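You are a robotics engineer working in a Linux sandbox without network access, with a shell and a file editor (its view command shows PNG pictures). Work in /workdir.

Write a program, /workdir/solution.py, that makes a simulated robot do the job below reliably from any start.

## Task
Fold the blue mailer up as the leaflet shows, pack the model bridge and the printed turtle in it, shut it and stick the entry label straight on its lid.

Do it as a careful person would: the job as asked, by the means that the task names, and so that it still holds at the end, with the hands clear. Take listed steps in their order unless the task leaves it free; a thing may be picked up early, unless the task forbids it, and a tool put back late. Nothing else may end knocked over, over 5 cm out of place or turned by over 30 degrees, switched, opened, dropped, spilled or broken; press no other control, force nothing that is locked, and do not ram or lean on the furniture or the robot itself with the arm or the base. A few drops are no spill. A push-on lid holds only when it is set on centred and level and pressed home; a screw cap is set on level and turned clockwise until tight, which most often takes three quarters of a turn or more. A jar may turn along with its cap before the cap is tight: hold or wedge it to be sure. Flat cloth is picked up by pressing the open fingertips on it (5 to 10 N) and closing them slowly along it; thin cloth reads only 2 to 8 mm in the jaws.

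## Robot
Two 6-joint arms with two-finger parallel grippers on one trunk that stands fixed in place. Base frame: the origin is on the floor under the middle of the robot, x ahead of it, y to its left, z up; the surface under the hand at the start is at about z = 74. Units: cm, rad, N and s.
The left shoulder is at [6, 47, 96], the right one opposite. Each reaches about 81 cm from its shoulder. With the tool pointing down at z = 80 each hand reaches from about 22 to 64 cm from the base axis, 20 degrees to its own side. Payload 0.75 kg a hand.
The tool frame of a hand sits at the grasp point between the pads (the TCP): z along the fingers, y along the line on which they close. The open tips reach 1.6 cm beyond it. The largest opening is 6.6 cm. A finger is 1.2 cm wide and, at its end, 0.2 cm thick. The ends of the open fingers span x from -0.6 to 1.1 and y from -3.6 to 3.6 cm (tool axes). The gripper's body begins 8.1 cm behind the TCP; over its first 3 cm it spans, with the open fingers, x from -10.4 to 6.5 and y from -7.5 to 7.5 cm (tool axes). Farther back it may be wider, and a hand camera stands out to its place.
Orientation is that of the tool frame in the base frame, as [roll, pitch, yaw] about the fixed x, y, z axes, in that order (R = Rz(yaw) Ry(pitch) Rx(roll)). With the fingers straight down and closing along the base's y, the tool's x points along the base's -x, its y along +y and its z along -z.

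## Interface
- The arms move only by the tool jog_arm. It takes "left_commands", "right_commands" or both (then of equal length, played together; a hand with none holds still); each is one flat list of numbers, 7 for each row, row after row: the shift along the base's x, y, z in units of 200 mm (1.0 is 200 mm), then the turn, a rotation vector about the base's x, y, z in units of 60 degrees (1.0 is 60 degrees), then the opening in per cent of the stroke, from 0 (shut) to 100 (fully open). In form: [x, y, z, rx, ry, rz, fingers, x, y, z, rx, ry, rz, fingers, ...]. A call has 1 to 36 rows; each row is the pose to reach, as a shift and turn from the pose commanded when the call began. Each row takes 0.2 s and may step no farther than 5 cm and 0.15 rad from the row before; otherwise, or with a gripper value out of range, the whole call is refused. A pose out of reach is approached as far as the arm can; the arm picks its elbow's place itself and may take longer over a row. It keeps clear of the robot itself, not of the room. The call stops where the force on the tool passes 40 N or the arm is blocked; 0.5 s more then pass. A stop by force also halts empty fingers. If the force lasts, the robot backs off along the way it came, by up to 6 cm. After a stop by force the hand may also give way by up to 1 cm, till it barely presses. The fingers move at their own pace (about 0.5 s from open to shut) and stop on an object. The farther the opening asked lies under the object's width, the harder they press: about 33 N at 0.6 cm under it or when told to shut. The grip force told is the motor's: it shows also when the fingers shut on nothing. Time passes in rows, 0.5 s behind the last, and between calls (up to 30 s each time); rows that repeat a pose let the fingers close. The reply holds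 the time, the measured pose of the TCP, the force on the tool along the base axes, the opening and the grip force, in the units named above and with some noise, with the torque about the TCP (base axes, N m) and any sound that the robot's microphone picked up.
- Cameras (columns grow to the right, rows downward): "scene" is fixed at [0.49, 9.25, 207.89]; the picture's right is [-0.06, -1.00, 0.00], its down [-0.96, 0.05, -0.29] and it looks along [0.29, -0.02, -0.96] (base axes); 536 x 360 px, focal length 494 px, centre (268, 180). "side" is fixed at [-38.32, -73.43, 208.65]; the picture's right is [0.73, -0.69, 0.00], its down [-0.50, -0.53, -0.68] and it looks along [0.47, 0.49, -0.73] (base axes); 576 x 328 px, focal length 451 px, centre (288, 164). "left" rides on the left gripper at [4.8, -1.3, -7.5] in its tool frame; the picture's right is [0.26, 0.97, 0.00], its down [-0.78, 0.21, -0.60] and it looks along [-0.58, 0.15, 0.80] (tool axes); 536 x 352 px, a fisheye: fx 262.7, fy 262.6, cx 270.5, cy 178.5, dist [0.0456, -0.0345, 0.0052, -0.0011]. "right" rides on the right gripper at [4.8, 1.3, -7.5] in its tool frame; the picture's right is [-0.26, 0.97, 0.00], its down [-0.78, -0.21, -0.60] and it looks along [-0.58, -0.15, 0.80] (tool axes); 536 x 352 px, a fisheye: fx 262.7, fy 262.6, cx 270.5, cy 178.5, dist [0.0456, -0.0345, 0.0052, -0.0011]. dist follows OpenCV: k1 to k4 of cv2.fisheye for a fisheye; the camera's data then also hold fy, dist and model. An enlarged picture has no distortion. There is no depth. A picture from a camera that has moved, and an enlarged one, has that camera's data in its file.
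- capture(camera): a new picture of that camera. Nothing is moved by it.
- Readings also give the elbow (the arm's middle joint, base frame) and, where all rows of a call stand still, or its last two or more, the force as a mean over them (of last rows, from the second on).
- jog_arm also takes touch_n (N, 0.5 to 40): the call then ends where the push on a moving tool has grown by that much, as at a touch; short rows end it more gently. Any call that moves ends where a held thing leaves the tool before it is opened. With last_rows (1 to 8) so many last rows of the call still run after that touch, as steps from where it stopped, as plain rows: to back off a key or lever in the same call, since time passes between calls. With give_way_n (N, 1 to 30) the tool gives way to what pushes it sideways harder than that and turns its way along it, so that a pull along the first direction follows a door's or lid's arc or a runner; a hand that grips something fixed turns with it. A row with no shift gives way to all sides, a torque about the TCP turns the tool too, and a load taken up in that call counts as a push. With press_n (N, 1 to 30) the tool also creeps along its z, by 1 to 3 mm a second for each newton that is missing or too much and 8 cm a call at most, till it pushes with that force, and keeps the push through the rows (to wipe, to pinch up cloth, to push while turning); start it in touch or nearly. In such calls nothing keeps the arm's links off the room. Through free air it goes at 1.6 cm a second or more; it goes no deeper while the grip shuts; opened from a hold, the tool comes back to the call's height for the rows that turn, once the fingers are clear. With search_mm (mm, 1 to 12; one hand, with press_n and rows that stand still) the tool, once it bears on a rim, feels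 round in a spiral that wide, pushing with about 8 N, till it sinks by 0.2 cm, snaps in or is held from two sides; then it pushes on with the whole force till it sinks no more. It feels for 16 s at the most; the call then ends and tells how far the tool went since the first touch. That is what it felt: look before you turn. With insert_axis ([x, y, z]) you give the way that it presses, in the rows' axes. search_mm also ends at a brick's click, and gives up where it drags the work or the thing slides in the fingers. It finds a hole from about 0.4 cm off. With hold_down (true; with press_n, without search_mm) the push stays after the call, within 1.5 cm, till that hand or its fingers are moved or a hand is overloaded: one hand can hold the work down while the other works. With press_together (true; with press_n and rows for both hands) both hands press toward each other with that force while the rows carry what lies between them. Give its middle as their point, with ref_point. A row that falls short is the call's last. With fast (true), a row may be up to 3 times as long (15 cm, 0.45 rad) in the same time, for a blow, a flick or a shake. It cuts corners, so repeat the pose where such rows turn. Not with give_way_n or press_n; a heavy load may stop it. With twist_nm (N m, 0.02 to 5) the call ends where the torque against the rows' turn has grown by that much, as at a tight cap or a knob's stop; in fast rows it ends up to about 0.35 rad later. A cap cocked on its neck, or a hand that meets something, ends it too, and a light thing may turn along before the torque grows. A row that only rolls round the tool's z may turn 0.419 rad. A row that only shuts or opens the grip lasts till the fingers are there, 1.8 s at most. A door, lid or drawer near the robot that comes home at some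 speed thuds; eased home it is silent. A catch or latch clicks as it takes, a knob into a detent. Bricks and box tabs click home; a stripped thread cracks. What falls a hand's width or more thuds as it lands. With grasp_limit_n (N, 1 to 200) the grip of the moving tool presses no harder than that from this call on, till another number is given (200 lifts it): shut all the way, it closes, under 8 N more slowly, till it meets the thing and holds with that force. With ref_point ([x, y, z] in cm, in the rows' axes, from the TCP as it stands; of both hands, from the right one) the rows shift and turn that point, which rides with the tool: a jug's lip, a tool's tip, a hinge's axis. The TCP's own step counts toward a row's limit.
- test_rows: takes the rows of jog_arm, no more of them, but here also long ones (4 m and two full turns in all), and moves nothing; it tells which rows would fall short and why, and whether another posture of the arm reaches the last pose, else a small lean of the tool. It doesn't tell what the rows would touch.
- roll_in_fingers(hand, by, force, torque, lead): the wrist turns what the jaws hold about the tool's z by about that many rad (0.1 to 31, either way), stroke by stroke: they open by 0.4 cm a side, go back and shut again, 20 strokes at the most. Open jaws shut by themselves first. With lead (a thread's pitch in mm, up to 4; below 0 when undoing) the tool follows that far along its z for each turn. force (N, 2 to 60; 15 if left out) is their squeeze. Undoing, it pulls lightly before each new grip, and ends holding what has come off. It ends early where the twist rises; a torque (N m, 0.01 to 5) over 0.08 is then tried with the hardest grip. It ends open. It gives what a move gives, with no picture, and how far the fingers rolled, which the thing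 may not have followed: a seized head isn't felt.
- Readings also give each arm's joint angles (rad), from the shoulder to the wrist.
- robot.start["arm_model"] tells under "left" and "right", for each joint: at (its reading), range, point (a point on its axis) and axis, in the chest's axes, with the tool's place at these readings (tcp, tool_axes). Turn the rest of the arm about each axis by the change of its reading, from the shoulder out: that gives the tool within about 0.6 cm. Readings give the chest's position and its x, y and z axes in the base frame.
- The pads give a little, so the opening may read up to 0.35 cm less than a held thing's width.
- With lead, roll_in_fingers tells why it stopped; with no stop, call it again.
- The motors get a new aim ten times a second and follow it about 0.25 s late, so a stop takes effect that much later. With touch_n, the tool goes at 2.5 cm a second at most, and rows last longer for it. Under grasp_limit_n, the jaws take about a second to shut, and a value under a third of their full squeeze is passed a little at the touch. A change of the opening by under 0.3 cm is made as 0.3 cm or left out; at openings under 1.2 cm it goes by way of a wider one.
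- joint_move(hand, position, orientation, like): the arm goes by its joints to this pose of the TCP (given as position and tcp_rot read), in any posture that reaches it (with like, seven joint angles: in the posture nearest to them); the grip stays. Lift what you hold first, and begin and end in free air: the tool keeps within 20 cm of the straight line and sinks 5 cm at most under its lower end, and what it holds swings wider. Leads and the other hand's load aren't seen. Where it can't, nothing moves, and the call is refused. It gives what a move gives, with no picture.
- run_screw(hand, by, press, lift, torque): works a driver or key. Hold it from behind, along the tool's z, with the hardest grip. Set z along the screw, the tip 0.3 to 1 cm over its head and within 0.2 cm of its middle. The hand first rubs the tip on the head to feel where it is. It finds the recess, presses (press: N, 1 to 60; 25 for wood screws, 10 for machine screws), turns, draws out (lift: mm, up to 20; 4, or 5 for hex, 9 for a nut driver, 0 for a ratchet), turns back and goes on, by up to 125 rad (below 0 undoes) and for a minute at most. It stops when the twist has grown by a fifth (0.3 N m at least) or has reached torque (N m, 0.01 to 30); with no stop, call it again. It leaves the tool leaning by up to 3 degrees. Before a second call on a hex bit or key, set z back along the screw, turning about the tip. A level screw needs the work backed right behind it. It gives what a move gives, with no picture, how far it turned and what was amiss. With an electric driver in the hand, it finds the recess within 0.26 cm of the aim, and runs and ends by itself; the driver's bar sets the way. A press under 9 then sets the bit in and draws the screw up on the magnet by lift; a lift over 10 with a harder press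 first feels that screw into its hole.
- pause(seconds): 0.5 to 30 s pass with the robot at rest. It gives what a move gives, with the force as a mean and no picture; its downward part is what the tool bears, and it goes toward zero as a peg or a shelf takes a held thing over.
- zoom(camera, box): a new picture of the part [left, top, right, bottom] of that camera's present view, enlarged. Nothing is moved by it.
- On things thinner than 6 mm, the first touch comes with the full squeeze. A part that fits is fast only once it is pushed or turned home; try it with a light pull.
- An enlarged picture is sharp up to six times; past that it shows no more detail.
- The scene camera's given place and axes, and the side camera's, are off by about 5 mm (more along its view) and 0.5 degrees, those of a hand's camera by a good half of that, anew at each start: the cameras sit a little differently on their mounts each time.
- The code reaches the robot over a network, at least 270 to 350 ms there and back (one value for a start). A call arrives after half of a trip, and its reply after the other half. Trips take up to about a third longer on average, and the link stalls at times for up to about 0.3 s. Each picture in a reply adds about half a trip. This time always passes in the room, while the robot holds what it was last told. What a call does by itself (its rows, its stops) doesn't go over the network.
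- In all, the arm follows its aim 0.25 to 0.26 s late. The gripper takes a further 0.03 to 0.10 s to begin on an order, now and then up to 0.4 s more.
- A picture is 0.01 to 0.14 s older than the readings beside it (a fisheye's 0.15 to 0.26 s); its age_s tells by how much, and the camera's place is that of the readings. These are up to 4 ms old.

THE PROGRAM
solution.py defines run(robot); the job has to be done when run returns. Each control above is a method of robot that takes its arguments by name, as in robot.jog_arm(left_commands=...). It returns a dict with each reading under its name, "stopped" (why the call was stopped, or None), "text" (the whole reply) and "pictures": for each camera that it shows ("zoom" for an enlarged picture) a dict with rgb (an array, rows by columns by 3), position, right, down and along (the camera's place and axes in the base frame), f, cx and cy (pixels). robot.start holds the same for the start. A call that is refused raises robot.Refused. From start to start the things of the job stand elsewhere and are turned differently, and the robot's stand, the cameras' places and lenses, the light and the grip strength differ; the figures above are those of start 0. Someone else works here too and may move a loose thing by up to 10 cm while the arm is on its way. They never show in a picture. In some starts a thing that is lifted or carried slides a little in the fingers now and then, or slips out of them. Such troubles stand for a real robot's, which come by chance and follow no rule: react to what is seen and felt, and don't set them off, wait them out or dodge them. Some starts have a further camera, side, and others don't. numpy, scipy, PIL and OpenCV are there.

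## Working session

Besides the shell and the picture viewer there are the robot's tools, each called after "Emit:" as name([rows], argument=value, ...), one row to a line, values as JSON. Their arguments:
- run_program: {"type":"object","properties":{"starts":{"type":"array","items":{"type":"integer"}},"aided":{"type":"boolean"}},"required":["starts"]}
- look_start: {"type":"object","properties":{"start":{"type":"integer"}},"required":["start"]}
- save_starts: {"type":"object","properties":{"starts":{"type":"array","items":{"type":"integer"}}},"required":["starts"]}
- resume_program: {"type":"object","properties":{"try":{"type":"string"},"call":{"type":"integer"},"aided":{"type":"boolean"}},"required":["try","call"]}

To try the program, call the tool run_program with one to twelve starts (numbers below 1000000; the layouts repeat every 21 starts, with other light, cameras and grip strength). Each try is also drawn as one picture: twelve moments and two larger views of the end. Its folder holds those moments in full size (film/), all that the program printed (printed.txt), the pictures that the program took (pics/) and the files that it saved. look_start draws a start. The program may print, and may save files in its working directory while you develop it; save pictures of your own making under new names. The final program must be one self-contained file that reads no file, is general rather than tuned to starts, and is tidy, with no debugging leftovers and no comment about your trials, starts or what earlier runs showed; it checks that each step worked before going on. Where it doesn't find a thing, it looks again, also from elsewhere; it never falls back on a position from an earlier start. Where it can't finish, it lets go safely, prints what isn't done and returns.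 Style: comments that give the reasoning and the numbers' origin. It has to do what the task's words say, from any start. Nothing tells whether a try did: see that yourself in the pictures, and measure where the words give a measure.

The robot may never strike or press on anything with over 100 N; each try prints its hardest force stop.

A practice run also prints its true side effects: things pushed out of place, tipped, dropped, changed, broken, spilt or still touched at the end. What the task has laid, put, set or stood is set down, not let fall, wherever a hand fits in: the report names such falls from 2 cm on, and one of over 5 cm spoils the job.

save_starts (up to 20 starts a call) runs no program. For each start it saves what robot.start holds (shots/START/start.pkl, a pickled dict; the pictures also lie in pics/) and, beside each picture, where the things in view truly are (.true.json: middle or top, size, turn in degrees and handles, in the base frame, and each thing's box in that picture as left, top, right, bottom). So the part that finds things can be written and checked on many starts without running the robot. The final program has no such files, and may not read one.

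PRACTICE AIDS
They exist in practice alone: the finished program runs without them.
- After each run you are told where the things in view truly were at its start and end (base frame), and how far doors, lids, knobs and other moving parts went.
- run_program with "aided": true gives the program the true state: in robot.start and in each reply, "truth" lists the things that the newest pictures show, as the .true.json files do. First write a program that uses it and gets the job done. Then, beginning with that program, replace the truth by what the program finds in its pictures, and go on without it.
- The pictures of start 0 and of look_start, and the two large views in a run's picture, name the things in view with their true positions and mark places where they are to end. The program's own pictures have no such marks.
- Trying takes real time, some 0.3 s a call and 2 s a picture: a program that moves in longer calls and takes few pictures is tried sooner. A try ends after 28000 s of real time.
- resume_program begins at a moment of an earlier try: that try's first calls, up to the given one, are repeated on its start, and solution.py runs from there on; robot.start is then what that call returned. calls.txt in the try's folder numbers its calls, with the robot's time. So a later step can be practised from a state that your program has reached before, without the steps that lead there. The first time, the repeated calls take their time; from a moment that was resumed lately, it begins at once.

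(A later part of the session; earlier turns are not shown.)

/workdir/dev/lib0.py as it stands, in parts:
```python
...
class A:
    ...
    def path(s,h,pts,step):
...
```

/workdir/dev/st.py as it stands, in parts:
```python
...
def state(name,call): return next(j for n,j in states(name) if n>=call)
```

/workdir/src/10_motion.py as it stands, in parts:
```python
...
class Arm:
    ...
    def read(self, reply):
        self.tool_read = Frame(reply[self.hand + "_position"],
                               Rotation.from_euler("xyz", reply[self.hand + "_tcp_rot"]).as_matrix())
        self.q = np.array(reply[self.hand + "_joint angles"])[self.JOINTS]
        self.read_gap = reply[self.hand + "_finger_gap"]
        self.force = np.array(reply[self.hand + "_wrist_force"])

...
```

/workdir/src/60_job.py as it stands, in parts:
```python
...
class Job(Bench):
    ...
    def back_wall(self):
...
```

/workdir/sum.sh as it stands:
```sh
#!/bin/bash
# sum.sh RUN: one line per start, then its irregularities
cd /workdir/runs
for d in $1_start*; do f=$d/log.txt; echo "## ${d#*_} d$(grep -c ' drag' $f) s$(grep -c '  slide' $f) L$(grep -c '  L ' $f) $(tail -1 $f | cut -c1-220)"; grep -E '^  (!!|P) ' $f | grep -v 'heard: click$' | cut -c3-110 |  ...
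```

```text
truly, at the end (base frame, cm): blue mailer middle [45.4, 4.0, 74.1], turned 81.0 degrees; model bridge middle [53.3, 28.5, 74.9], turned 171.0 degrees; blue mailer inside top [45.1, 4.0, 74.3], turned 81.0 degrees; printed turtle middle [45.8, 39.2, 74.8], turned 91.0 degrees; entry label middle [47.4, -31.0, 81.5], turned -101.0 degrees; label feeder middle [52.1, -31.9, 77.7], turned -101.0 degrees; blue mailer right lid wing middle [32.4, 15.9, 74.1], turned to 0.0 degrees (shut 90.0, open 0.0); blue mailer right inner wall middle [48.3, 21.7, 74.1], turned to -0.0 degrees (shut 90.0, open 0.0); blue mailer right back ear middle [39.9, 15.5, 74.1], turned to 0.0 degrees (shut 90.0, open 0.0); blue mailer right wall top middle [47.8, 18.7, 74.1], turned to -0.0 degrees (shut 90.0, open 0.0)
truly, parts that move: blue mailer right lid wing turns from 90 (shut) to 0 (open) degrees: 0 at the start, 0 to 0 on the way, 0 at the end; blue mailer right back ear turns from 90 (shut) to 0 (open) degrees: 0 at the start, 0 to 0 on the way, 0 at the end; blue mailer right wall top turns from 90 (shut) to 0 (open) degrees: -0 at the start, -0 to -0 on the way, -0 at the end; blue mailer right inner wall turns from 90 (shut) to 0 (open) degrees: -0 at the start, -0 to -0 on the way, -0 at the end; blue mailer right outer wall turns from 90 (shut) to 0 (open) degrees: -0 at the start, -0 to -0 on the way, -0 at the end; blue mailer lid turns from 90 (shut) to 0 (open) degrees: -0 at the start, -0 to -0 on the way, -0 at the end; blue mailer back wall turns from 90 (shut) to 0 (open) degrees: -0 at the start, -0 to -0 on the way, -0 at the end; blue mailer left lid wing turns from 90 (shut) to 0 (open) degrees: 0 at the start, 0 to 0 on the way, 0 at the end

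start 131: the program ran to its end; ended at 1759 s after 692 calls; force stops 0; side effects: none; picture: runs/123_start131/film.png
truly, at the start (base frame, cm): blue mailer middle [38.4, 15.2, 74.1], turned 102.0 degrees; model bridge middle [47.6, 39.3, 74.9], turned 4.0 degrees; blue mailer inside top [38.0, 15.1, 74.3], turned 102.0 degrees; printed turtle middle [21.9, 32.7, 74.8], turned -99.0 degrees; entry label middle [43.3, -12.6, 81.5], turned -79.0 degrees; blue mailer left lid wing middle [25.8, 2.6, 74.1], turned to 0.0 degrees (shut 90.0, open 0.0); blue mailer left back ear middle [33.3, 3.4, 74.1], turned to 0.0 degrees (shut 90.0, open 0.0); blue mailer lid middle [23.8, 12.1, 74.1], turned to -0.0 degrees (shut 90.0, open 0.0); blue mailer back wall middle [31.0, 13.6, 74.1], turned to -0.0 degrees (shut 90.0, open 0.0); blue mailer left outer wall middle [40.7, 3.7, 74.1], turned to -0.0 degrees (shut 90.0, open 0.0); blue mailer left wall top middle [41.4, 0.6, 74.1], turned to -0.0 degrees (shut 90.0, open 0.0); blue mailer right inner wall middle [34.7, 32.8, 74.1], turned to -0.0 degrees (shut 90.0, open 0.0); blue mailer tuck flap middle [17.0, 10.7, 74.1], turned to -0.0 degrees (shut 90.0, open 0.0); blue mailer right wall top middle [35.3, 29.7, 74.1], turned to -0.0 degrees (shut 90.0, open 0.0); blue mailer left inner wall middle [42.0, -2.4, 74.1], turned to -0.0 degrees (shut 90.0, open 0.0); blue mailer right outer wall middle [36.0, 26.6, 74.1], turned to -0.0 degrees (shut 90.0, open 0.0)
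truly, at the end (base frame, cm): blue mailer middle [34.0, 2.4, 74.1], turned -68.0 degrees; model bridge middle [33.0, 5.0, 75.2], turned 112.0 degrees; blue mailer inside top [34.4, 2.6, 74.3], turned -68.0 degrees; printed turtle middle [36.0, -0.9, 75.1], turned 22.0 degrees; entry label middle [34.8, 0.7, 79.8], turned -67.0 degrees; blue mailer left wall top middle [30.8, 10.3, 79.8], turned to 93.1 degrees (shut 90.0, open 0.0); blue mailer left back ear middle [33.2, 11.3, 76.8], turned to 89.4 degrees (shut 90.0, open 0.0); blue mailer left outer wall middle [30.7, 10.6, 77.0], turned to 89.5 degrees (shut 90.0, open 0.0); blue mailer left inner wall middle [31.0, 10.0, 77.0], turned to 86.2 degrees (shut 90.0, open 0.0)
truly, parts that move: blue mailer left lid wing turns from 90 (shut) to 0 (open) degrees: 0 at the start, -0.1 to 151.5 on the way, 89.6 at the end; blue mailer left back ear turns from 90 (shut) to 0 (open) degrees: 0 at the start, -76.9 to 155.3 on the way, 89.4 at the end; blue mailer lid turns from 90 (shut) to 0 (open) degrees: -0 at the start, -97.4 to 91.5 on the way, 91.5 at the end; blue mailer back wall turns from 90 (shut) to 0 (open) degrees: -0 at the start, -0 to 160.5 on the way, 91.3 at the end; blue mailer left outer wall turns from 90 (shut) to 0 (open) degrees: -0 at the start, -0 to 90.5 on the way, 89.5 at the end; blue mailer left wall top turns from 90 (shut) to 0 (open) degrees: -0 at the start, -0.1 to 98.7 on the way, 93.1 at the end; blue mailer right inner wall turns from 90 (shut) to 0 (open) degrees: -0 at the start, -0 to 110.6 on the way, 88.5 at the end; blue mailer tuck flap turns from 90 (shut) to 0 (open) degrees: -0 at the start, -0 to 127.3 on the way, 88 at the end

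start 132: the program ran to its end; ended at 1286 s after 516 calls; force stops 0; side effects: none; picture: runs/123_start132/film.png
truly, at the start (base frame, cm): blue mailer middle [24.8, 0.6, 74.1], turned -90.0 degrees; model bridge middle [27.5, 27.4, 74.9], turned -2.0 degrees; blue mailer inside top [25.2, 0.6, 74.3], turned -90.0 degrees; printed turtle middle [38.5, 21.4, 74.8], turned 166.0 degrees; entry label middle [38.9, -32.6, 81.5], turned -86.0 degrees; blue mailer right back ear middle [32.2, -9.9, 74.1], turned to 0.0 degrees (shut 90.0, open 0.0); blue mailer right lid wing middle [39.7, -9.1, 74.1], turned to 0.0 degrees (shut 90.0, open 0.0); blue mailer right outer wall middle [24.8, -11.1, 74.1], turned to -0.0 degrees (shut 90.0, open 0.0); blue mailer left back ear middle [32.1, 11.1, 74.1], turned to 0.0 degrees (shut 90.0, open 0.0); blue mailer left lid wing middle [39.5, 10.4, 74.1], turned to 0.0 degrees (shut 90.0, open 0.0); blue mailer back wall middle [32.3, 0.6, 74.1], turned to -0.0 degrees (shut 90.0, open 0.0); blue mailer right wall top middle [24.9, -14.3, 74.1], turned to -0.0 degrees (shut 90.0, open 0.0); blue mailer lid middle [39.6, 0.7, 74.1], turned to -0.0 degrees (shut 90.0, open 0.0); blue mailer left inner wall middle [24.7, 18.5, 74.1], turned to -0.0 degrees (shut 90.0, open 0.0); blue mailer right inner wall middle [24.9, -17.4, 74.1], turned to -0.0 degrees (shut 90.0, open 0.0); blue mailer left wall top middle [24.7, 15.5, 74.1], turned to -0.0 degrees (shut 90.0, open 0.0)
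truly, at the end (base frame, cm): blue mailer middle [37.8, -5.6, 74.1], turned -90.0 degrees; model bridge middle [38.0, -3.0, 75.2], turned -92.0 degrees; blue mailer inside top [38.2, -5.6, 74.3], turned -90.0 degrees; printed turtle middle [38.8, -9.4, 75.1], turned -2.0 degrees; entry label middle [37.5, -7.5, 79.9], turned -90.0 degrees; label feeder middle [43.7, -32.2, 77.7], turned -86.0 degrees; blue mailer right wall top middle [37.8, -14.1, 79.8], turned to 91.4 degrees (shut 90.0, open 0.0); blue mailer right front ear middle [35.1, -14.1, 76.9], turned to 89.4 degrees (shut 90.0, open 0.0); blue mailer right outer wall middle [37.8, -14.5, 77.0], turned to 89.5 degrees (shut 90.0, open 0.0); blue mailer right inner wall middle [37.8, -13.7, 77.1], turned to 87.8 degrees (shut 90.0, open 0.0); blue mailer right lid wing middle [38.0, -13.3, 77.6], turned to 90.0 degrees (shut 90.0, open 0.0); blue mailer right back ear middle [40.4, -14.1, 76.8], turned to 89.4 degrees (shut 90.0, open 0.0)
truly, parts that move: blue mailer right back ear turns from 90 (shut) to 0 (open) degrees: 0 at the start, -76.1 to 160.6 on the way, 89.4 at the end; blue mailer right lid wing turns from 90 (shut) to 0 (open) degrees: 0 at the start, -6.6 to 152.3 on the way, 90 at the end; blue mailer right outer wall turns from 90 (shut) to 0 (open) degrees: -0 at the start, -0 to 90.5 on the way, 89.5 at the end; blue mailer left back ear turns from 90 (shut) to 0 (open) degrees: 0 at the start, -78.2 to 156.8 on the way, 89.4 at the end; blue mailer left lid wing turns from 90 (shut) to 0 (open) degrees: 0 at the start, 0 to 151.4 on the way, 90 at the end; blue mailer back wall turns from 90 (shut) to 0 (open) degrees: -0 at the start, -0 to 160.9 on the way, 91.3 at the end; blue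 mailer right wall top turns from 90 (shut) to 0 (open) degrees: -0 at the start, -0.1 to 93.3 on the way, 91.4 at the end; blue mailer lid turns from 90 (shut) to 0 (open) degrees: -0 at the start, -101 to 91.5 on the way, 91.5 at the end

start 133: the program ran to its end; ended at 1395 s after 540 calls; force stops 0; side effects: none; picture: runs/123_start133/film.png
truly, at the start (base frame, cm): blue mailer middle [26.9, 1.6, 74.1], turned -100.0 degrees; model bridge middle [47.2, 17.5, 74.9], turned -147.0 degrees; blue mailer inside top [27.3, 1.6, 74.3], turned -100.0 degrees; printed turtle middle [47.4, 34.8, 74.8], turned 142.0 degrees; entry label middle [31.0, -26.4, 81.5], turned -70.0 degrees; blue mailer right outer wall middle [24.8, -9.9, 74.1], turned to -0.0 degrees (shut 90.0, open 0.0); blue mailer right back ear middle [32.2, -10.0, 74.1], turned to 0.0 degrees (shut 90.0, open 0.0); blue mailer right wall top middle [24.2, -13.0, 74.1], turned to -0.0 degrees (shut 90.0, open 0.0); blue mailer back wall middle [34.3, 0.3, 74.1], turned to -0.0 degrees (shut 90.0, open 0.0); blue mailer right front ear middle [17.8, -7.4, 74.1], turned to -0.0 degrees (shut 90.0, open 0.0); blue mailer right inner wall middle [23.7, -16.1, 74.1], turned to -0.0 degrees (shut 90.0, open 0.0); blue mailer right lid wing middle [39.7, -10.6, 74.1], turned to 0.0 degrees (shut 90.0, open 0.0); blue mailer front wall middle [19.5, 2.9, 74.1], turned to 0.0 degrees (shut 90.0, open 0.0); blue mailer lid middle [41.5, -1.0, 74.1], turned to -0.0 degrees (shut 90.0, open 0.0); label feeder middle [35.5, -24.7, 77.7], turned -70.0 degrees; blue mailer left back ear middle [35.9, 10.7, 74.1], turned to 0.0 degrees (shut 90.0, open 0.0)
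truly, at the end (base frame, cm): blue mailer middle [39.6, -1.4, 74.1], turned -108.0 degrees; model bridge middle [40.4, 1.1, 75.2], turned -108.0 degrees; blue mailer inside top [40.0, -1.5, 74.3], turned -108.0 degrees; printed turtle middle [38.7, -5.2, 75.1], turned -20.0 degrees; entry label middle [39.0, -3.0, 79.8], turned -108.0 degrees; label feeder middle [35.4, -24.7, 77.7], turned -70.0 degrees; blue mailer right wall top middle [37.0, -9.5, 79.8], turned to 92.4 degrees (shut 90.0, open 0.0)
truly, parts that move: blue mailer right outer wall turns from 90 (shut) to 0 (open) degrees: -0 at the start, -0.1 to 90.5 on the way, 89.5 at the end; blue mailer right back ear turns from 90 (shut) to 0 (open) degrees: 0 at the start, -77.8 to 163.5 on the way, 89.4 at the end; blue mailer right wall top turns from 90 (shut) to 0 (open) degrees: -0 at the start, -0.2 to 94.3 on the way, 92.4 at the end; blue mailer back wall turns from 90 (shut) to 0 (open) degrees: -0 at the start, -0.2 to 160.8 on the way, 91.3 at the end; blue mailer right front ear turns from 90 (shut) to 0 (open) degrees: -0 at the start, -20.1 to 156.6 on the way, 89.4 at the end; blue mailer right inner wall turns from 90 (shut) to 0 (open) degrees: -0 at the start, -0 to 111.7 on the way, 86.9 at the end; blue mailer right lid wing turns from 90 (shut) to 0 (open) degrees: 0 at the start, -8.1 to 145.5 on the way, 88.9 at the end; blue mailer front wall turns from 90 (shut) to 0 (open) degrees: 0 at the start, 0 to 145.4 on the way, 89.1 at the end

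start 134: the program ran to its end; ended at 1265 s after 513 calls; force stops 0; side effects: none; picture: runs/123_start134/film.png
truly, at the start (base frame, cm): blue mailer middle [40.7, -3.6, 74.1], turned -110.0 degrees; model bridge middle [57.1, 11.9, 74.9], turned 65.0 degrees; blue mailer inside top [41.1, -3.8, 74.3], turned -110.0 degrees; printed turtle middle [36.7, 25.0, 74.8], turned 46.0 degrees; entry label middle [48.6, -34.1, 81.5], turned -99.0 degrees; blue mailer right front ear middle [30.2, -11.0, 74.1], turned to -0.0 degrees (shut 90.0, open 0.0); blue mailer left front ear middle [37.3, 8.7, 74.1], turned to -0.0 degrees (shut 90.0, open 0.0); blue mailer right outer wall middle [36.7, -14.6, 74.1], turned to -0.0 degrees (shut 90.0, open 0.0); blue mailer right wall top middle [35.6, -17.6, 74.1], turned to -0.0 degrees (shut 90.0, open 0.0); blue mailer right inner wall middle [34.6, -20.6, 74.1], turned to -0.0 degrees (shut 90.0, open 0.0); blue mailer front wall middle [33.6, -1.1, 74.1], turned to 0.0 degrees (shut 90.0, open 0.0); blue mailer left outer wall middle [44.6, 7.4, 74.1], turned to -0.0 degrees (shut 90.0, open 0.0); blue mailer right back ear middle [44.0, -16.0, 74.1], turned to 0.0 degrees (shut 90.0, open 0.0); blue mailer left wall top middle [45.7, 10.4, 74.1], turned to -0.0 degrees (shut 90.0, open 0.0); blue mailer left inner wall middle [46.8, 13.3, 74.1], turned to -0.0 degrees (shut 90.0, open 0.0); blue mailer back wall middle [47.7, -6.2, 74.1], turned to -0.0 degrees (shut 90.0, open 0.0)
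truly, at the end (base frame, cm): blue mailer middle [37.7, -3.6, 74.1], turned -65.0 degrees; model bridge middle [35.8, -0.8, 75.2], turned 117.0 degrees; blue mailer inside top [38.0, -3.4, 74.3], turned -65.0 degrees; printed turtle middle [40.2, -7.7, 75.1], turned 26.0 degrees; entry label middle [38.0, -5.4, 79.8], turned -64.0 degrees; label feeder middle [53.4, -34.8, 77.7], turned -99.0 degrees; blue mailer right front ear middle [38.9, -12.4, 76.9], turned to 89.4 degrees (shut 90.0, open 0.0); blue mailer right wall top middle [41.3, -11.3, 79.8], turned to 93.2 degrees (shut 90.0, open 0.0)
truly, parts that move: blue mailer right front ear turns from 90 (shut) to 0 (open) degrees: -0 at the start, -24.4 to 158.7 on the way, 89.4 at the end; blue mailer left front ear turns from 90 (shut) to 0 (open) degrees: -0 at the start, -24.4 to 157.2 on the way, 89.4 at the end; blue mailer right outer wall turns from 90 (shut) to 0 (open) degrees: -0 at the start, -0 to 90.5 on the way, 89.5 at the end; blue mailer right wall top turns from 90 (shut) to 0 (open) degrees: -0 at the start, -0.2 to 93.2 on the way, 93.2 at the end; blue mailer right inner wall turns from 90 (shut) to 0 (open) degrees: -0 at the start, -0 to 110.8 on the way, 86.1 at the end; blue mailer front wall turns from 90 (shut) to 0 (open) degrees: 0 at the start, 0 to 147 on the way, 89.2 at the end; blue mailer left outer wall turns from 90 (shut) to 0 (open) degrees: -0 at the start, -0 to 90.4 on the way, 89.5 at the end; blue mailer right back ear turns from 90 (shut) to 0 (open) degrees: 0 at the start, -75.8 to 155.4 on the way, 89.4 at the end

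start 135: the program ran to its end; ended at 1372 s after 536 calls; force stops 0; side effects: none; picture: runs/123_start135/film.png
truly, at the start (base frame, cm): blue mailer middle [30.5, -18.1, 74.1], turned -100.0 degrees; model bridge middle [42.2, 13.6, 74.9], turned -140.0 degrees; blue mailer inside top [30.9, -18.1, 74.3], turned -100.0 degrees; printed turtle middle [24.5, 15.7, 74.8], turned -97.0 degrees; entry label middle [45.0, -37.3, 81.5], turned -105.0 degrees; blue mailer left inner wall middle [33.5, -0.3, 74.1], turned to -0.0 degrees (shut 90.0, open 0.0); blue mailer left wall top middle [33.0, -3.4, 74.1], turned to -0.0 degrees (shut 90.0, open 0.0); blue mailer left outer wall middle [32.5, -6.5, 74.1], turned to -0.0 degrees (shut 90.0, open 0.0); blue mailer left back ear middle [39.5, -8.9, 74.1], turned to 0.0 degrees (shut 90.0, open 0.0); blue mailer left front ear middle [25.0, -6.5, 74.1], turned to -0.0 degrees (shut 90.0, open 0.0); label feeder middle [49.7, -38.5, 77.7], turned -105.0 degrees; blue mailer left lid wing middle [46.7, -10.9, 74.1], turned to 0.0 degrees (shut 90.0, open 0.0); blue mailer right lid wing middle [43.5, -30.2, 74.1], turned to 0.0 degrees (shut 90.0, open 0.0); blue mailer right back ear middle [36.0, -29.6, 74.1], turned to 0.0 degrees (shut 90.0, open 0.0); blue mailer back wall middle [37.9, -19.3, 74.1], turned to -0.0 degrees (shut 90.0, open 0.0); blue mailer front wall middle [23.1, -16.8, 74.1], turned to 0.0 degrees (shut 90.0, open 0.0)
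truly, at the end (base frame, cm): blue mailer middle [38.9, -3.9, 74.1], turned -90.0 degrees; model bridge middle [38.8, -0.7, 75.2], turned 92.0 degrees; blue mailer inside top [39.3, -3.9, 74.3], turned -90.0 degrees; printed turtle middle [38.4, -7.5, 75.1], turned 179.0 degrees; entry label middle [38.8, -5.8, 79.8], turned -89.0 degrees; label feeder middle [49.7, -38.5, 77.7], turned -105.0 degrees; blue mailer right wall top middle [39.0, -12.4, 79.9], turned to 89.6 degrees (shut 90.0, open 0.0); blue mailer right front ear middle [36.3, -12.4, 76.9], turned to 89.4 degrees (shut 90.0, open 0.0); blue mailer right outer wall middle [39.0, -12.8, 77.0], turned to 89.5 degrees (shut 90.0, open 0.0); blue mailer right inner wall middle [38.9, -12.1, 77.1], turned to 89.6 degrees (shut 90.0, open 0.0); blue mailer right lid wing middle [39.1, -11.6, 77.6], turned to 90.7 degrees (shut 90.0, open 0.0)
truly, parts that move: blue mailer left inner wall turns from 90 (shut) to 0 (open) degrees: -0 at the start, -0.4 to 104.1 on the way, 86.9 at the end; blue mailer left wall top turns from 90 (shut) to 0 (open) degrees: -0 at the start, -0.2 to 98.1 on the way, 92.4 at the end; blue mailer left outer wall turns from 90 (shut) to 0 (open) degrees: -0 at the start, -0.1 to 90.4 on the way, 89.5 at the end; blue mailer left back ear turns from 90 (shut) to 0 (open) degrees: 0 at the start, -77.5 to 154.6 on the way, 89.4 at the end; blue mailer left front ear turns from 90 (shut) to 0 (open) degrees: -0 at the start, -30.8 to 156.2 on the way, 89.4 at the end; blue mailer left lid wing turns from 90 (shut) to 0 (open) degrees: 0 at the start, 0 to 150.1 on the way, 89.3 at the end; blue mailer right lid wing turns from 90 (shut) to 0 (open) degrees: 0 at the start, -7.1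 to 152.6 on the way, 90.7 at the end; blue mailer right back ear turns from 90 (shut) to 0 (open) degrees: 0 at the start, -76.5 to 155.2 on the way, 89.4 at the end

start 136: the program ran to its end; ended at 1275 s after 515 calls; force stops 0; side effects: none; picture: runs/123_start136/film.png
truly, at the start (base frame, cm): blue mailer middle [35.6, 1.7, 74.1], turned -108.0 degrees; model bridge middle [33.8, 29.3, 74.9], turned 72.0 degrees; blue mailer inside top [36.0, 1.6, 74.3], turned -108.0 degrees; printed turtle middle [47.7, 27.5, 74.8], turned 117.0 degrees; entry label middle [46.9, -26.0, 81.5], turned -79.0 degrees; blue mailer right outer wall middle [32.1, -9.4, 74.1], turned to -0.0 degrees (shut 90.0, open 0.0); blue mailer right back ear middle [39.4, -10.5, 74.1], turned to 0.0 degrees (shut 90.0, open 0.0); blue mailer right wall top middle [31.1, -12.5, 74.1], turned to -0.0 degrees (shut 90.0, open 0.0); blue mailer right front ear middle [25.4, -6.1, 74.1], turned to -0.0 degrees (shut 90.0, open 0.0); blue mailer back wall middle [42.8, -0.6, 74.1], turned to -0.0 degrees (shut 90.0, open 0.0); blue mailer front wall middle [28.5, 4.0, 74.1], turned to 0.0 degrees (shut 90.0, open 0.0); blue mailer right inner wall middle [30.2, -15.4, 74.1], turned to -0.0 degrees (shut 90.0, open 0.0); blue mailer right lid wing middle [46.8, -12.1, 74.1], turned to 0.0 degrees (shut 90.0, open 0.0); blue mailer lid middle [49.8, -2.8, 74.1], turned to -0.0 degrees (shut 90.0, open 0.0); blue mailer left inner wall middle [41.1, 18.8, 74.1], turned to -0.0 degrees (shut 90.0, open 0.0); blue mailer left wall top middle [40.1, 15.9, 74.1], turned to -0.0 degrees (shut 90.0, open 0.0)
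truly, at the end (base frame, cm): blue mailer middle [37.3, -2.9, 74.1], turned -96.0 degrees; model bridge middle [37.8, -0.2, 75.2], turned -96.0 degrees; blue mailer inside top [37.7, -3.0, 74.3], turned -96.0 degrees; printed turtle middle [36.5, -6.4, 75.1], turned 172.0 degrees; entry label middle [37.1, -4.8, 79.8], turned -96.0 degrees; label feeder middle [51.7, -25.1, 77.7], turned -79.0 degrees; blue mailer right wall top middle [36.4, -11.4, 79.9], turned to 88.9 degrees (shut 90.0, open 0.0); blue mailer right outer wall middle [36.3, -11.7, 77.0], turned to 89.5 degrees (shut 90.0, open 0.0); blue mailer right front ear middle [33.7, -11.1, 76.9], turned to 89.4 degrees (shut 90.0, open 0.0)
truly, parts that move: blue mailer right outer wall turns from 90 (shut) to 0 (open) degrees: -0 at the start, -0 to 90.5 on the way, 89.5 at the end; blue mailer right back ear turns from 90 (shut) to 0 (open) degrees: 0 at the start, -77 to 158.7 on the way, 89.4 at the end; blue mailer right wall top turns from 90 (shut) to 0 (open) degrees: -0 at the start, -0.1 to 91.2 on the way, 88.9 at the end; blue mailer right front ear turns from 90 (shut) to 0 (open) degrees: -0 at the start, -16.9 to 161 on the way, 89.4 at the end; blue mailer back wall turns from 90 (shut) to 0 (open) degrees: -0 at the start, -0 to 160.8 on the way, 91.3 at the end; blue mailer front wall turns from 90 (shut) to 0 (open) degrees: 0 at the start, 0 to 144.1 on the way, 89.1 at the end; blue mailer right inner wall turns from 90 (shut) to 0 (open) degrees: -0 at the start, -0 to 129.7 on the way, 90.3 at the end; blue mailer right lid wing turns from 90 (shut) to 0 (open) degrees: 0 at the start, -5.8 to 151.7 on the way, 89.7 at the end

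start 140: the program ran to its end; ended at 1334 s after 521 calls; force stops 0; side effects: none; picture: runs/123_start140/film.png
truly, at the start (base frame, cm): blue mailer middle [37.8, 12.0, 74.1], turned -172.0 degrees; model bridge middle [35.0, 44.9, 74.9], turned 100.0 degrees; blue mailer inside top [37.9, 11.6, 74.3], turned -172.0 degrees; printed turtle middle [24.5, 37.9, 74.8], turned -34.0 degrees; entry label middle [35.6, -25.5, 81.5], turned -111.0 degrees; blue mailer right back ear middle [28.4, 3.3, 74.1], turned to 0.0 degrees (shut 90.0, open 0.0); blue mailer right lid wing middle [30.2, -4.0, 74.1], turned to 0.0 degrees (shut 90.0, open 0.0); blue mailer right outer wall middle [26.2, 10.4, 74.1], turned to -0.0 degrees (shut 90.0, open 0.0); blue mailer right wall top middle [23.1, 10.0, 74.1], turned to -0.0 degrees (shut 90.0, open 0.0); blue mailer back wall middle [38.9, 4.6, 74.1], turned to -0.0 degrees (shut 90.0, open 0.0); blue mailer lid middle [39.9, -2.7, 74.1], turned to -0.0 degrees (shut 90.0, open 0.0); blue mailer right inner wall middle [20.0, 9.6, 74.1], turned to -0.0 degrees (shut 90.0, open 0.0); blue mailer tuck flap middle [40.8, -9.6, 74.1], turned to -0.0 degrees (shut 90.0, open 0.0); blue mailer right front ear middle [26.4, 17.9, 74.1], turned to -0.0 degrees (shut 90.0, open 0.0); blue mailer front wall middle [36.8, 19.4, 74.1], turned to 0.0 degrees (shut 90.0, open 0.0); blue mailer left lid wing middle [49.5, -1.3, 74.1], turned to 0.0 degrees (shut 90.0, open 0.0)
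truly, at the end (base frame, cm): blue mailer middle [38.7, -4.3, 74.1], turned -89.0 degrees; model bridge middle [38.7, -1.5, 75.5], turned 90.0 degrees; blue mailer inside top [39.1, -4.3, 74.3], turned -89.0 degrees; printed turtle middle [38.3, -7.6, 75.1], turned 176.0 degrees; entry label middle [38.7, -6.3, 79.8], turned -89.0 degrees; label feeder middle [40.0, -27.3, 77.7], turned -111.0 degrees; blue mailer right wall top middle [38.7, -12.8, 79.9], turned to 89.8 degrees (shut 90.0, open 0.0); blue mailer right front ear middle [36.0, -12.8, 76.9], turned to 89.4 degrees (shut 90.0, open 0.0); blue mailer right outer wall middle [38.7, -13.1, 77.0], turned to 89.5 degrees (shut 90.0, open 0.0); blue mailer right inner wall middle [38.7, -12.4, 77.1], turned to 89.5 degrees (shut 90.0, open 0.0); blue mailer right lid wing middle [38.9, -12.0, 77.6], turned to 90.0 degrees (shut 90.0, open 0.0); blue mailer right back ear middle [41.3, -12.8, 76.8], turned to 89.4 degrees (shut 90.0, open 0.0)
truly, parts that move: blue mailer right back ear turns from 90 (shut) to 0 (open) degrees: 0 at the start, -76.1 to 154.9 on the way, 89.4 at the end; blue mailer right lid wing turns from 90 (shut) to 0 (open) degrees: 0 at the start, -6.7 to 151.2 on the way, 90 at the end; blue mailer right outer wall turns from 90 (shut) to 0 (open) degrees: -0 at the start, -0 to 90.5 on the way, 89.5 at the end; blue mailer right wall top turns from 90 (shut) to 0 (open) degrees: -0 at the start, -0.1 to 91.4 on the way, 89.8 at the end; blue mailer back wall turns from 90 (shut) to 0 (open) degrees: -0 at the start, -0 to 160.8 on the way, 91.3 at the end; blue mailer lid turns from 90 (shut) to 0 (open) degrees: -0 at the start, -100.4 to 91.5 on the way, 91.5 at the end; blue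 mailer right inner wall turns from 90 (shut) to 0 (open) degrees: -0 at the start, -0 to 109.7 on the way, 89.5 at the end; blue mailer tuck flap turns from 90 (shut) to 0 (open) degrees: -0 at the start, -0 to 125.3 on the way, 88 at the end

start 147: the program ran to its end; ended at 1288 s after 496 calls; force stops 0; side effects: none; picture: runs/123_start147/film.png
truly, at the start (base frame, cm): blue mailer middle [30.5, 4.3, 74.1], turned -100.0 degrees; model bridge middle [44.1, 23.2, 74.9], turned -120.0 degrees; blue mailer inside top [30.9, 4.2, 74.3], turned -100.0 degrees; printed turtle middle [40.2, 38.0, 74.8], turned 129.0 degrees; entry label middle [48.7, -19.2, 81.5], turned -116.0 degrees; blue mailer right back ear middle [36.0, -7.3, 74.1], turned to 0.0 degrees (shut 90.0, open 0.0); blue mailer right outer wall middle [28.6, -7.2, 74.1], turned to -0.0 degrees (shut 90.0, open 0.0); blue mailer back wall middle [37.9, 3.1, 74.1], turned to -0.0 degrees (shut 90.0, open 0.0); blue mailer right wall top middle [28.0, -10.4, 74.1], turned to -0.0 degrees (shut 90.0, open 0.0); blue mailer right lid wing middle [43.5, -7.8, 74.1], turned to 0.0 degrees (shut 90.0, open 0.0); blue mailer lid middle [45.1, 1.9, 74.1], turned to -0.0 degrees (shut 90.0, open 0.0); blue mailer right inner wall middle [27.5, -13.4, 74.1], turned to -0.0 degrees (shut 90.0, open 0.0); blue mailer right front ear middle [21.5, -4.8, 74.1], turned to -0.0 degrees (shut 90.0, open 0.0); blue mailer front wall middle [23.1, 5.5, 74.1], turned to 0.0 degrees (shut 90.0, open 0.0); blue mailer left back ear middle [39.5, 13.4, 74.1], turned to 0.0 degrees (shut 90.0, open 0.0); blue mailer tuck flap middle [52.0, 0.7, 74.1], turned to -0.0 degrees (shut 90.0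, open 0.0)
truly, at the end (base frame, cm): blue mailer middle [37.0, -1.4, 74.1], turned -100.0 degrees; model bridge middle [37.6, 1.0, 75.2], turned 79.0 degrees; blue mailer inside top [37.4, -1.5, 74.3], turned -100.0 degrees; printed turtle middle [35.9, -5.0, 75.1], turned 169.0 degrees; entry label middle [36.4, -3.2, 79.8], turned -101.0 degrees; label feeder middle [53.0, -21.3, 77.7], turned -116.0 degrees; blue mailer right wall top middle [35.4, -9.8, 79.8], turned to 91.1 degrees (shut 90.0, open 0.0)
truly, parts that move: blue mailer right back ear turns from 90 (shut) to 0 (open) degrees: 0 at the start, -76.3 to 169.2 on the way, 89.4 at the end; blue mailer right outer wall turns from 90 (shut) to 0 (open) degrees: -0 at the start, -0 to 90.5 on the way, 89.5 at the end; blue mailer back wall turns from 90 (shut) to 0 (open) degrees: -0 at the start, -0 to 161 on the way, 91.3 at the end; blue mailer right wall top turns from 90 (shut) to 0 (open) degrees: -0 at the start, -0.2 to 92.5 on the way, 91.1 at the end; blue mailer right lid wing turns from 90 (shut) to 0 (open) degrees: 0 at the start, -9.4 to 152.7 on the way, 91 at the end; blue mailer lid turns from 90 (shut) to 0 (open) degrees: -0 at the start, -101.5 to 91.5 on the way, 91.5 at the end; blue mailer right inner wall turns from 90 (shut) to 0 (open) degrees: -0 at the start, -0 to 106.6 on the way, 88.2 at the end; blue mailer right front ear turns from 90 (shut) to 0 (open) degrees: -0 at the start, -20.4 to 160.6 on the way, 89.4 at the end
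```

```bash
cd /workdir; head -3 /tmp/bn.txt; grep -E '^(fe|lid|lw|tf)' /tmp/bn.txt; ./sum.sh 123; grep -h -E '  L .*lid=.* tf=88' runs/123*/log.txt | cut -c1-90
```

```text
=== variant n 927 time 2.1 agree [0.94 0.97 0.99]
place |e| 50/95/99 [[0.06, 0.07, 0.32], [0.17, 0.26, 0.96], [0.33, 0.52, 1.49]]
be90         n115 [-3 -2 -1  1  2] 113/84:154(-3/81) 122/126:165(-3/90)
fe90         n103 [-9 -5  0  3  5] 116/110:276(-9/87) 110/73:189(-8/86)
lid90        n 53 [-57 -13   0  38  46] 110/73:494(-57/92) 116/108:551(+46/-1)
lw20         n139 [-2 -1  0  2  3] 116/114:98(+3/20) 116/110:133(+3/21)
lw90         n105 [-5 -1  0  1  2] 110/70:519(-5/24) 110/70:508(-5/24)
tf60         n 48 [-5 -3 -2  1  2] 116/112:477(-5/55) 110/71:433(-3/56)
## start127 d4 s6 L18 == 14: call 559, 1397 s sim, 2369 real
!! 86 stopped in row 13 (left hand): FORCE at 40 N 
!! 290 stopped in row 4 (right hand): the held thing left the tool; the commanded pose is now the measured o
!! 350 heard: click stopped in row 4 (left hand): the held thing left the tool; the commanded pose is now th
## start128 d2 s5 L21 == 14: call 533, 1330 s sim, 2214 real
!! 223 stopped in row 21 (right hand): the held thing left the tool; the commanded pose is now the measured 
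## start129 d3 s9 L19 == 14: call 532, 1344 s sim, 2340 real
## start130 d0 s0 L0 == 0: call 42, 84 s sim, 103 real
## start131 d7 s11 L19 == 14: call 692, 1757 s sim, 3054 real
## start132 d3 s5 L19 == 14: call 516, 1285 s sim, 2140 real
## start133 d3 s10 L20 == 14: call 540, 1394 s sim, 2453 real
!! 328 stopped in row 21 (left hand): the held thing left the tool; the commanded pose is now the measured o
!! 331 stopped in row 4 (left hand): the held thing left the tool; the commanded pose is now the measured on
## start134 d4 s5 L19 == 14: call 513, 1264 s sim, 2193 real
!! 345 stopped in row 10 (left hand): the held thing left the tool; the commanded pose is now the measured o
## start135 d4 s5 L19 == 14: call 536, 1371 s sim, 2307 real
## start136 d3 s7 L18 == 14: call 515, 1274 s sim, 2172 real
!! 252 stopped in row 21 (right hand): the held thing left the tool; the commanded pose is now the measured 
!! 311 stopped in row 4 (left hand): the held thing left the tool; the commanded pose is now the measured on
## start140 d3 s10 L19 == 14: call 521, 1332 s sim, 2440 real
!! 253 stopped in row 21 (right hand): the held thing left the tool; the commanded pose is now the measured 
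## start147 d2 s5 L19 == 14: call 496, 1286 s sim, 2116 real
!! 241 stopped in row 4 (right hand): the held thing left the tool; the commanded pose is now the measured o
!! 303 stopped in row 4 (left hand): the held thing left the tool; the commanded pose is now the measured on
  L 526 (37.5 -0.0 -99) a0.99  e(0.2 -0.1 1) lid=91/92 tf=88/88
  L 498 (38.3 -1.4 -100) a0.98  e(-0.1 -0.2 0) lid=96/92 tf=88/88
  L 499 (38.9 -4.4 -89) a0.98  e(0.1 -0.1 -0) lid=71/92* tf=88/88
  L 621 (33.2 4.8 -116) a0.99  e(0.0 0.0 0) lid=91/92 tf=88/88
  L 478 (38.3 -6.0 -91) a0.97  e(0.1 0.0 -0) lid=93/92 tf=88/88
  L 507 (39.6 -1.7 -109) a0.97  e(-0.1 0.0 -1) lid=110/92* tf=88/88
  L 464 (34.2 -1.7 -91) a0.98  e(-0.0 -0.1 -1) lid=91/92 tf=88/88
  L 503 (39.3 -4.5 -90) a0.97  e(0.2 0.1 -0) lid=91/92 tf=88/88
  L 480 (38.1 -3.1 -96) a0.97  e(-0.1 -0.1 -1) lid=93/92 tf=88/88
  L 488 (38.5 -4.5 -90) a0.97  e(0.1 -0.0 -0) lid=85/92 tf=88/88
  L 463 (37.7 -1.6 -100) a0.98  e(0.1 -0.1 -1) lid=89/92 tf=88/88
```

```bash
cd /workdir; ls -la --time-style=full-iso runs/123_start130 | cut -c25-; cat runs/123_start130/printed.txt; tail -3 runs/123_start130/calls.txt; tail -3 runs/123_start130/trace.txt | cut -c1-200; ls -la --time-style=full-iso runs/123_start129/{start.pkl,printed.txt} | cut -c25-; cat src/15_room.py; cat dev/st.py
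```

```text
nt    4096 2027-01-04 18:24:09.211716085 +0000 .
nt   12288 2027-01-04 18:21:37.455708831 +0000 ..
nt     677 1970-01-01 00:00:00.000000000 +0000 calls.txt
nt    4096 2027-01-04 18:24:08.783716065 +0000 film
nt 1233433 1970-01-01 00:00:00.000000000 +0000 film.png
nt      34 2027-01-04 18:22:35.315946255 +0000 log.txt
nt    3195 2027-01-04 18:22:31.571258275 +0000 looks.pkl
nt    4096 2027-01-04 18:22:32.338547289 +0000 pics
nt       0 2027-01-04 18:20:51.077831429 +0000 printed.txt
nt  124952 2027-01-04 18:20:50.770566671 +0000 solution.py
nt 2285806 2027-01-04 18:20:52.265085718 +0000 start.pkl
nt  111641 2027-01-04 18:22:35.315946255 +0000 state_0.pkl
nt  753333 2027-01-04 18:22:31.579711418 +0000 states.pkl
nt    1409 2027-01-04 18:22:35.315946255 +0000 trace.txt
40 84.1 s jog_arm
41 87.3 s zoom
42 88.0 s zoom
    m 40 f r [-56.8   8.9  22. ] e[ 0.1 -0.2 -0. ] F[ 0  0 -4] g6.6
  l 41 (45.0 4.2 81) a0.98  e(0.0 0.0 0)
== 0: call 42, 84 s sim, 103 real
       0 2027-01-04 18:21:11.305518330 +0000 runs/123_start129/printed.txt
 2285772 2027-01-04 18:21:12.367707631 +0000 runs/123_start129/start.pkl


# ---------------------------------------------------------------- keeping clear

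def block(x, y, z):
    return np.array(list(itertools.product(x, y, z)), float)


class Shape:
    """Convex parts, given by their corners."""

    def __init__(self, parts):
        self.parts = parts
        hulls = [ConvexHull(part) for part in parts]
        planes = [np.unique(hull.equations.round(4), axis=0) for hull in hulls]
        self.firsts = np.cumsum([0] + [len(p) for p in planes[:-1]])
        self.planes = np.vstack(planes)
        edges = [hull.points[list(pair)] for hull in hulls
                 for pair in {pair for face in hull.simplices for pair in itertools.combinations(sorted(face), 2)}]
        self.points = np.vstack([np.linspace(a, b, int(np.linalg.norm(a - b) / 1.2) + 2) for a, b in edges])

    def distance(self, points):
        """From the nearest of a set of points, or of each of several sets."""
        heights = points @ self.planes[:, :3].T + self.planes[:, 3]
        return np.maximum.reduceat(heights, self.firsts, axis=-1).min(axis=(-2, -1), initial=99.0)

    def gap(self, other, frame):
        """The distance to another shape, which `frame` places."""
        theirs = frame(other.points)
        near = np.all((self.points > theirs.min(0) - 3) & (self.points < theirs.max(0) + 3), axis=1)
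        return min(self.distance(theirs), other.distance(frame.inv()(self.points[near])))


@functools.lru_cache(maxsize=None)
def hand_shape(hand, gap, laden=False):
    """A hand in its tool frame, from the robot's data sheet and from pictures of it."""
    y = 1.0 * SIDE[hand]
    parts = [block((-2.1, 1.7), (-7.5, 7.5), (-10.3, -7.1)),          # the fingers' rail
             block((3, 6.2), (y - 1.5, y + 1.5), (-10.5, -6.9)),      # the hand camera
             block((-11.1, -3), (-1.9, 1.9), (-13.1, -9.2)),          # the bracket opposite
             block((-3.5, 3.5), (-3.5, 3.5), (-23, -10))]             # the wrist
    if laden:                                                         # room for either toy
        parts, gap = parts + [block((-4.3, 4.8), (-2.1, 2.1), (0, 2.1))], 4
    finger = np.r_[block((-0.35, 0.85), (0, 0.2), [1.6]), block((-2.7, 2.7), (0, 2.6), (-4.5, -7.5))]
    return Shape(parts + [(finger + (0, gap / 2, 0)) * (1, side, 1) for side in (1, -1)])


# The robot's platform and the arms' bases on it, as test_rows traces them; flat card passes under it.
PLATFORM = Shape([block((0, 17.7), (-70, 70), (77, 83.3))]
                 + [np.array([(6 + r * cosd(a), y + r * sind(a), z) for a in range(0, 360, 30)
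                              for r, z in ((11, 83), (11, 93), (6, 101))]) for y in (-47, 47)])


def clearance(arm, q, gap, room):
    """How far a hand and its forearm are from a shape in the base frame."""
    elbow, wrist, _ = arm.links(q + arm.offsets)
    return min(room.gap(hand_shape(arm.hand, round(gap), arm.laden), arm.forward(q + arm.offsets)),
               room.distance(np.linspace(elbow, wrist, 8)) - 3.5)


def off_platform(hand, command, gap):
    """How far a command is from the platform: the robot refuses by that, not by where the hand is."""
    return 9.0 if command.p[0] > 42 else PLATFORM.distance(command(hand_shape(hand, round(gap)).points))


def leeway(arm, pose):
    """The same for a pose, if the hand comes to it along its push, or else from above."""
    if pose.p[0] > 42:
        return 9.0
    q = arm.ease(pose.tool)[0]
    return off_platform(arm.hand, arm.command_for(q, np.sign(arm.give(q, pose.force - UP)), pose.force), pose.gap)


class Traffic:
    """Finds free ways for the hands among the things in the room."""

    def __init__(self, rig, shapes):
        self.rig, self.shapes = rig, shapes
        self.start = {hand: (rig[hand].goal, rig[hand].gap) for hand in HANDS}

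    def between_hands(self, places):
        tools = [self.rig[h].forward(places[h][0] + self.rig[h].offsets) for h in HANDS]
        left, right = (hand_shape(h, round(places[h][1]), self.rig[h].laden) for h in HANDS)
        return left.gap(right, tools[0].inv() @ tools[1])

    def is_free(self, places, ways, least=-np.inf):
        """Whether the hands can take these ways together: with 1.5 cm to spare, or what their ends have.

        At their ends they may touch the work, unless `least` says what they have to keep to spare.
        """
        tracks = {}
        for hand, poses in ways.items():
            tracks[hand] = track = [places[hand]]
            for pose in poses:
                path = self.rig[hand].between(track[-1][0], pose, 2.5, True)
                track += zip(path, np.linspace(track[-1][1], pose.gap, len(path) + 1)[1:])

        def gaps(row):
            now = {**places, **{hand: track[min(row, len(track) - 1)] for hand, track in tracks.items()}}
            return np.array([self.between_hands(now)]
                            + [clearance(self.rig[hand], *now[hand], shape) for hand in tracks for shape in self.shapes]
                            + [leeway(self.rig[hand], self.rig[hand].pose_at(*now[hand])) for hand in tracks])

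        rows = max(map(len, tracks.values()))
        last = gaps(rows)
        needed = np.minimum(1.5, np.minimum(gaps(0), last) - 0.35)
        return last[0] > 0.3 and last.min() > least and all(np.all(gaps(row) > needed) for row in range(1, rows - 1))

    def way(self, places, hand, goal):
        """Poses that take one hand to its goal while the other stands: straight, over the top or round outside."""
        here = self.rig[hand].pose_at(*places[hand])
        ways, beside = [[goal]], np.array([-4, -3 * SIDE[hand], 0])
        for out, height in itertools.product((0, 8, 16), (3, 9, 14, 20, 26)):
            a, b = (p.raised(max(0, TABLE_Z + height - p.p[2])) for p in (here, goal))
            aside = [p.shifted((-0.3 * out, -SIDE[hand] * out, 0)) for p in (a, b) if out]
            ways += [[first, *aside, *last, goal]
                     for last in ([b], [goal.backed(5)], [b.shifted(beside), goal.shifted(beside)])
                     for first in (a, here.backed(5))]
        for way in ways:
            try:
                if self.is_free(places, {hand: way}):
                    return way
            except OutOfReach:
                continue
        raise Trouble(f"the {hand} hand finds no free way to {np.round(goal.p)}")

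    def legs(self, goals, busy):
        """Moves, one after the other, that take the hands to their goals; a hand that is not busy may make way."""
        orders = list(itertools.permutations(goals.items()))
        orders += [((OTHER[order[0][0]], parked(OTHER[order[0][0]])), *order) for order in orders if not busy]
        for order in orders:
            places, legs = dict(self.start), []
            try:
                for hand, goal in order:
                    legs.append({hand: self.way(places, hand, goal)})
                    places[hand] = (self.rig[hand].angles_for(goal), goal.gap)
            except Trouble as trouble:
                reason = trouble
                continue
            together = {hand: way for leg in legs for hand, way in leg.items()}
            return [together] if len(legs) == 2 and self.is_free(self.start, together) else legs
        raise reason


def parked(hand):
    """High up at the hand's own side, where it hides little of the table."""
    return Pose((27, -SIDE[hand] * 50, TABLE_Z + 22), axes(180 + 30 * SIDE[hand]))


def standing_by(hand):
    return Pose((33, -SIDE[hand] * 32, TABLE_Z + 16), axes(-110 * SIDE[hand], 10), 4)
import io,zlib,pickle
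def states(name):
    f=open('/workdir/runs/%s/states.pkl'%name,'rb')
    while 1:
        try: n,i,b=pickle.load(f)
        except EOFError: return
        g=io.BytesIO(zlib.decompress(b)); g.readline(); u=pickle.Unpickler(g); u.persistent_load=lambda k: None if k=='robot' else globals()[k]
        yield n,u.load()
def state(name,call): return next(j for n,j in states(name) if n>=call)
```

```bash
cd /workdir; export OMP_NUM_THREADS=1; cat > dev/t130.py <<'E'
import sys; sys.path.insert(0,'/workdir/dev')
from rep import *
import resource,cProfile,pstats
exec(open('/workdir/dev/st.py').read())
j=state(sys.argv[1],41)
class Stop(Exception): pass
class R:
    def __getattr__(s,k): raise Stop(k)
j.robot=j.rig.robot=R()
t=time.process_time(); p=cProfile.Profile(); p.enable()
try: j.back_wall()
except Stop as e: print('first call',e)
p.disable(); print(time.process_time()-t,'s',resource.getrusage(0).ru_maxrss/1e3,'MB')
pstats.Stats(p).sort_stats('cumtime').print_stats(8)
E
timeout 400 python3 dev/t130.py 123_start130 | cut -c1-130 | grep -v '^$'; for d in runs/123_start*; do echo -n "${d#*start} "; stat -c %y $d/start.pkl $d/state_0.pkl $d/state_1.pkl 2>/dev/null | cut -c12-19 | tr '\n' ' '; echo; done; free -m; nproc
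```

```text
first call zoom
5.989728623 s 383.616 MB
         2531159 function calls (2530371 primitive calls) in 5.992 seconds
   Ordered by: cumulative time
   List reduced from 299 to 8 due to restriction <8>
   ncalls  tottime  percall  cumtime  percall filename:lineno(function)
        1    0.000    0.000    5.992    5.992 <string>:2127(back_wall)
      2/1    0.000    0.000    4.045    4.045 <string>:2095(until)
        1    0.000    0.000    4.045    4.045 <string>:2128(swing)
        1    0.000    0.000    4.045    4.045 <string>:2130(<lambda>)
        1    0.000    0.000    3.978    3.978 <string>:2109(fold)
        1    0.000    0.000    3.946    3.946 <string>:1932(bring)
        1    0.002    0.002    2.940    2.940 <string>:1581(route)
       48    0.115    0.002    2.888    0.060 <string>:1589(spare)
127 18:20:51 18:22:18 18:31:24 
128 18:21:08 18:22:32 18:28:10 
129 18:21:12 18:24:09 18:29:53 
130 18:20:52 18:22:35 
131 18:20:51 18:22:34 18:35:51 
132 18:21:35 18:24:41 18:29:36 
133 18:21:31 18:24:20 18:29:30 
134 18:21:12 18:22:47 18:29:31 
135 18:20:52 18:22:36 18:30:16 
136 18:21:39 18:24:30 18:29:00 
140 18:21:32 18:24:12 18:30:19 
147 18:21:12 18:24:07 18:27:57 
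               total        used        free      shared  buff/cache   available
Mem:            3984         436        3368          13         452        3548
Swap:              0           0           0
1
```

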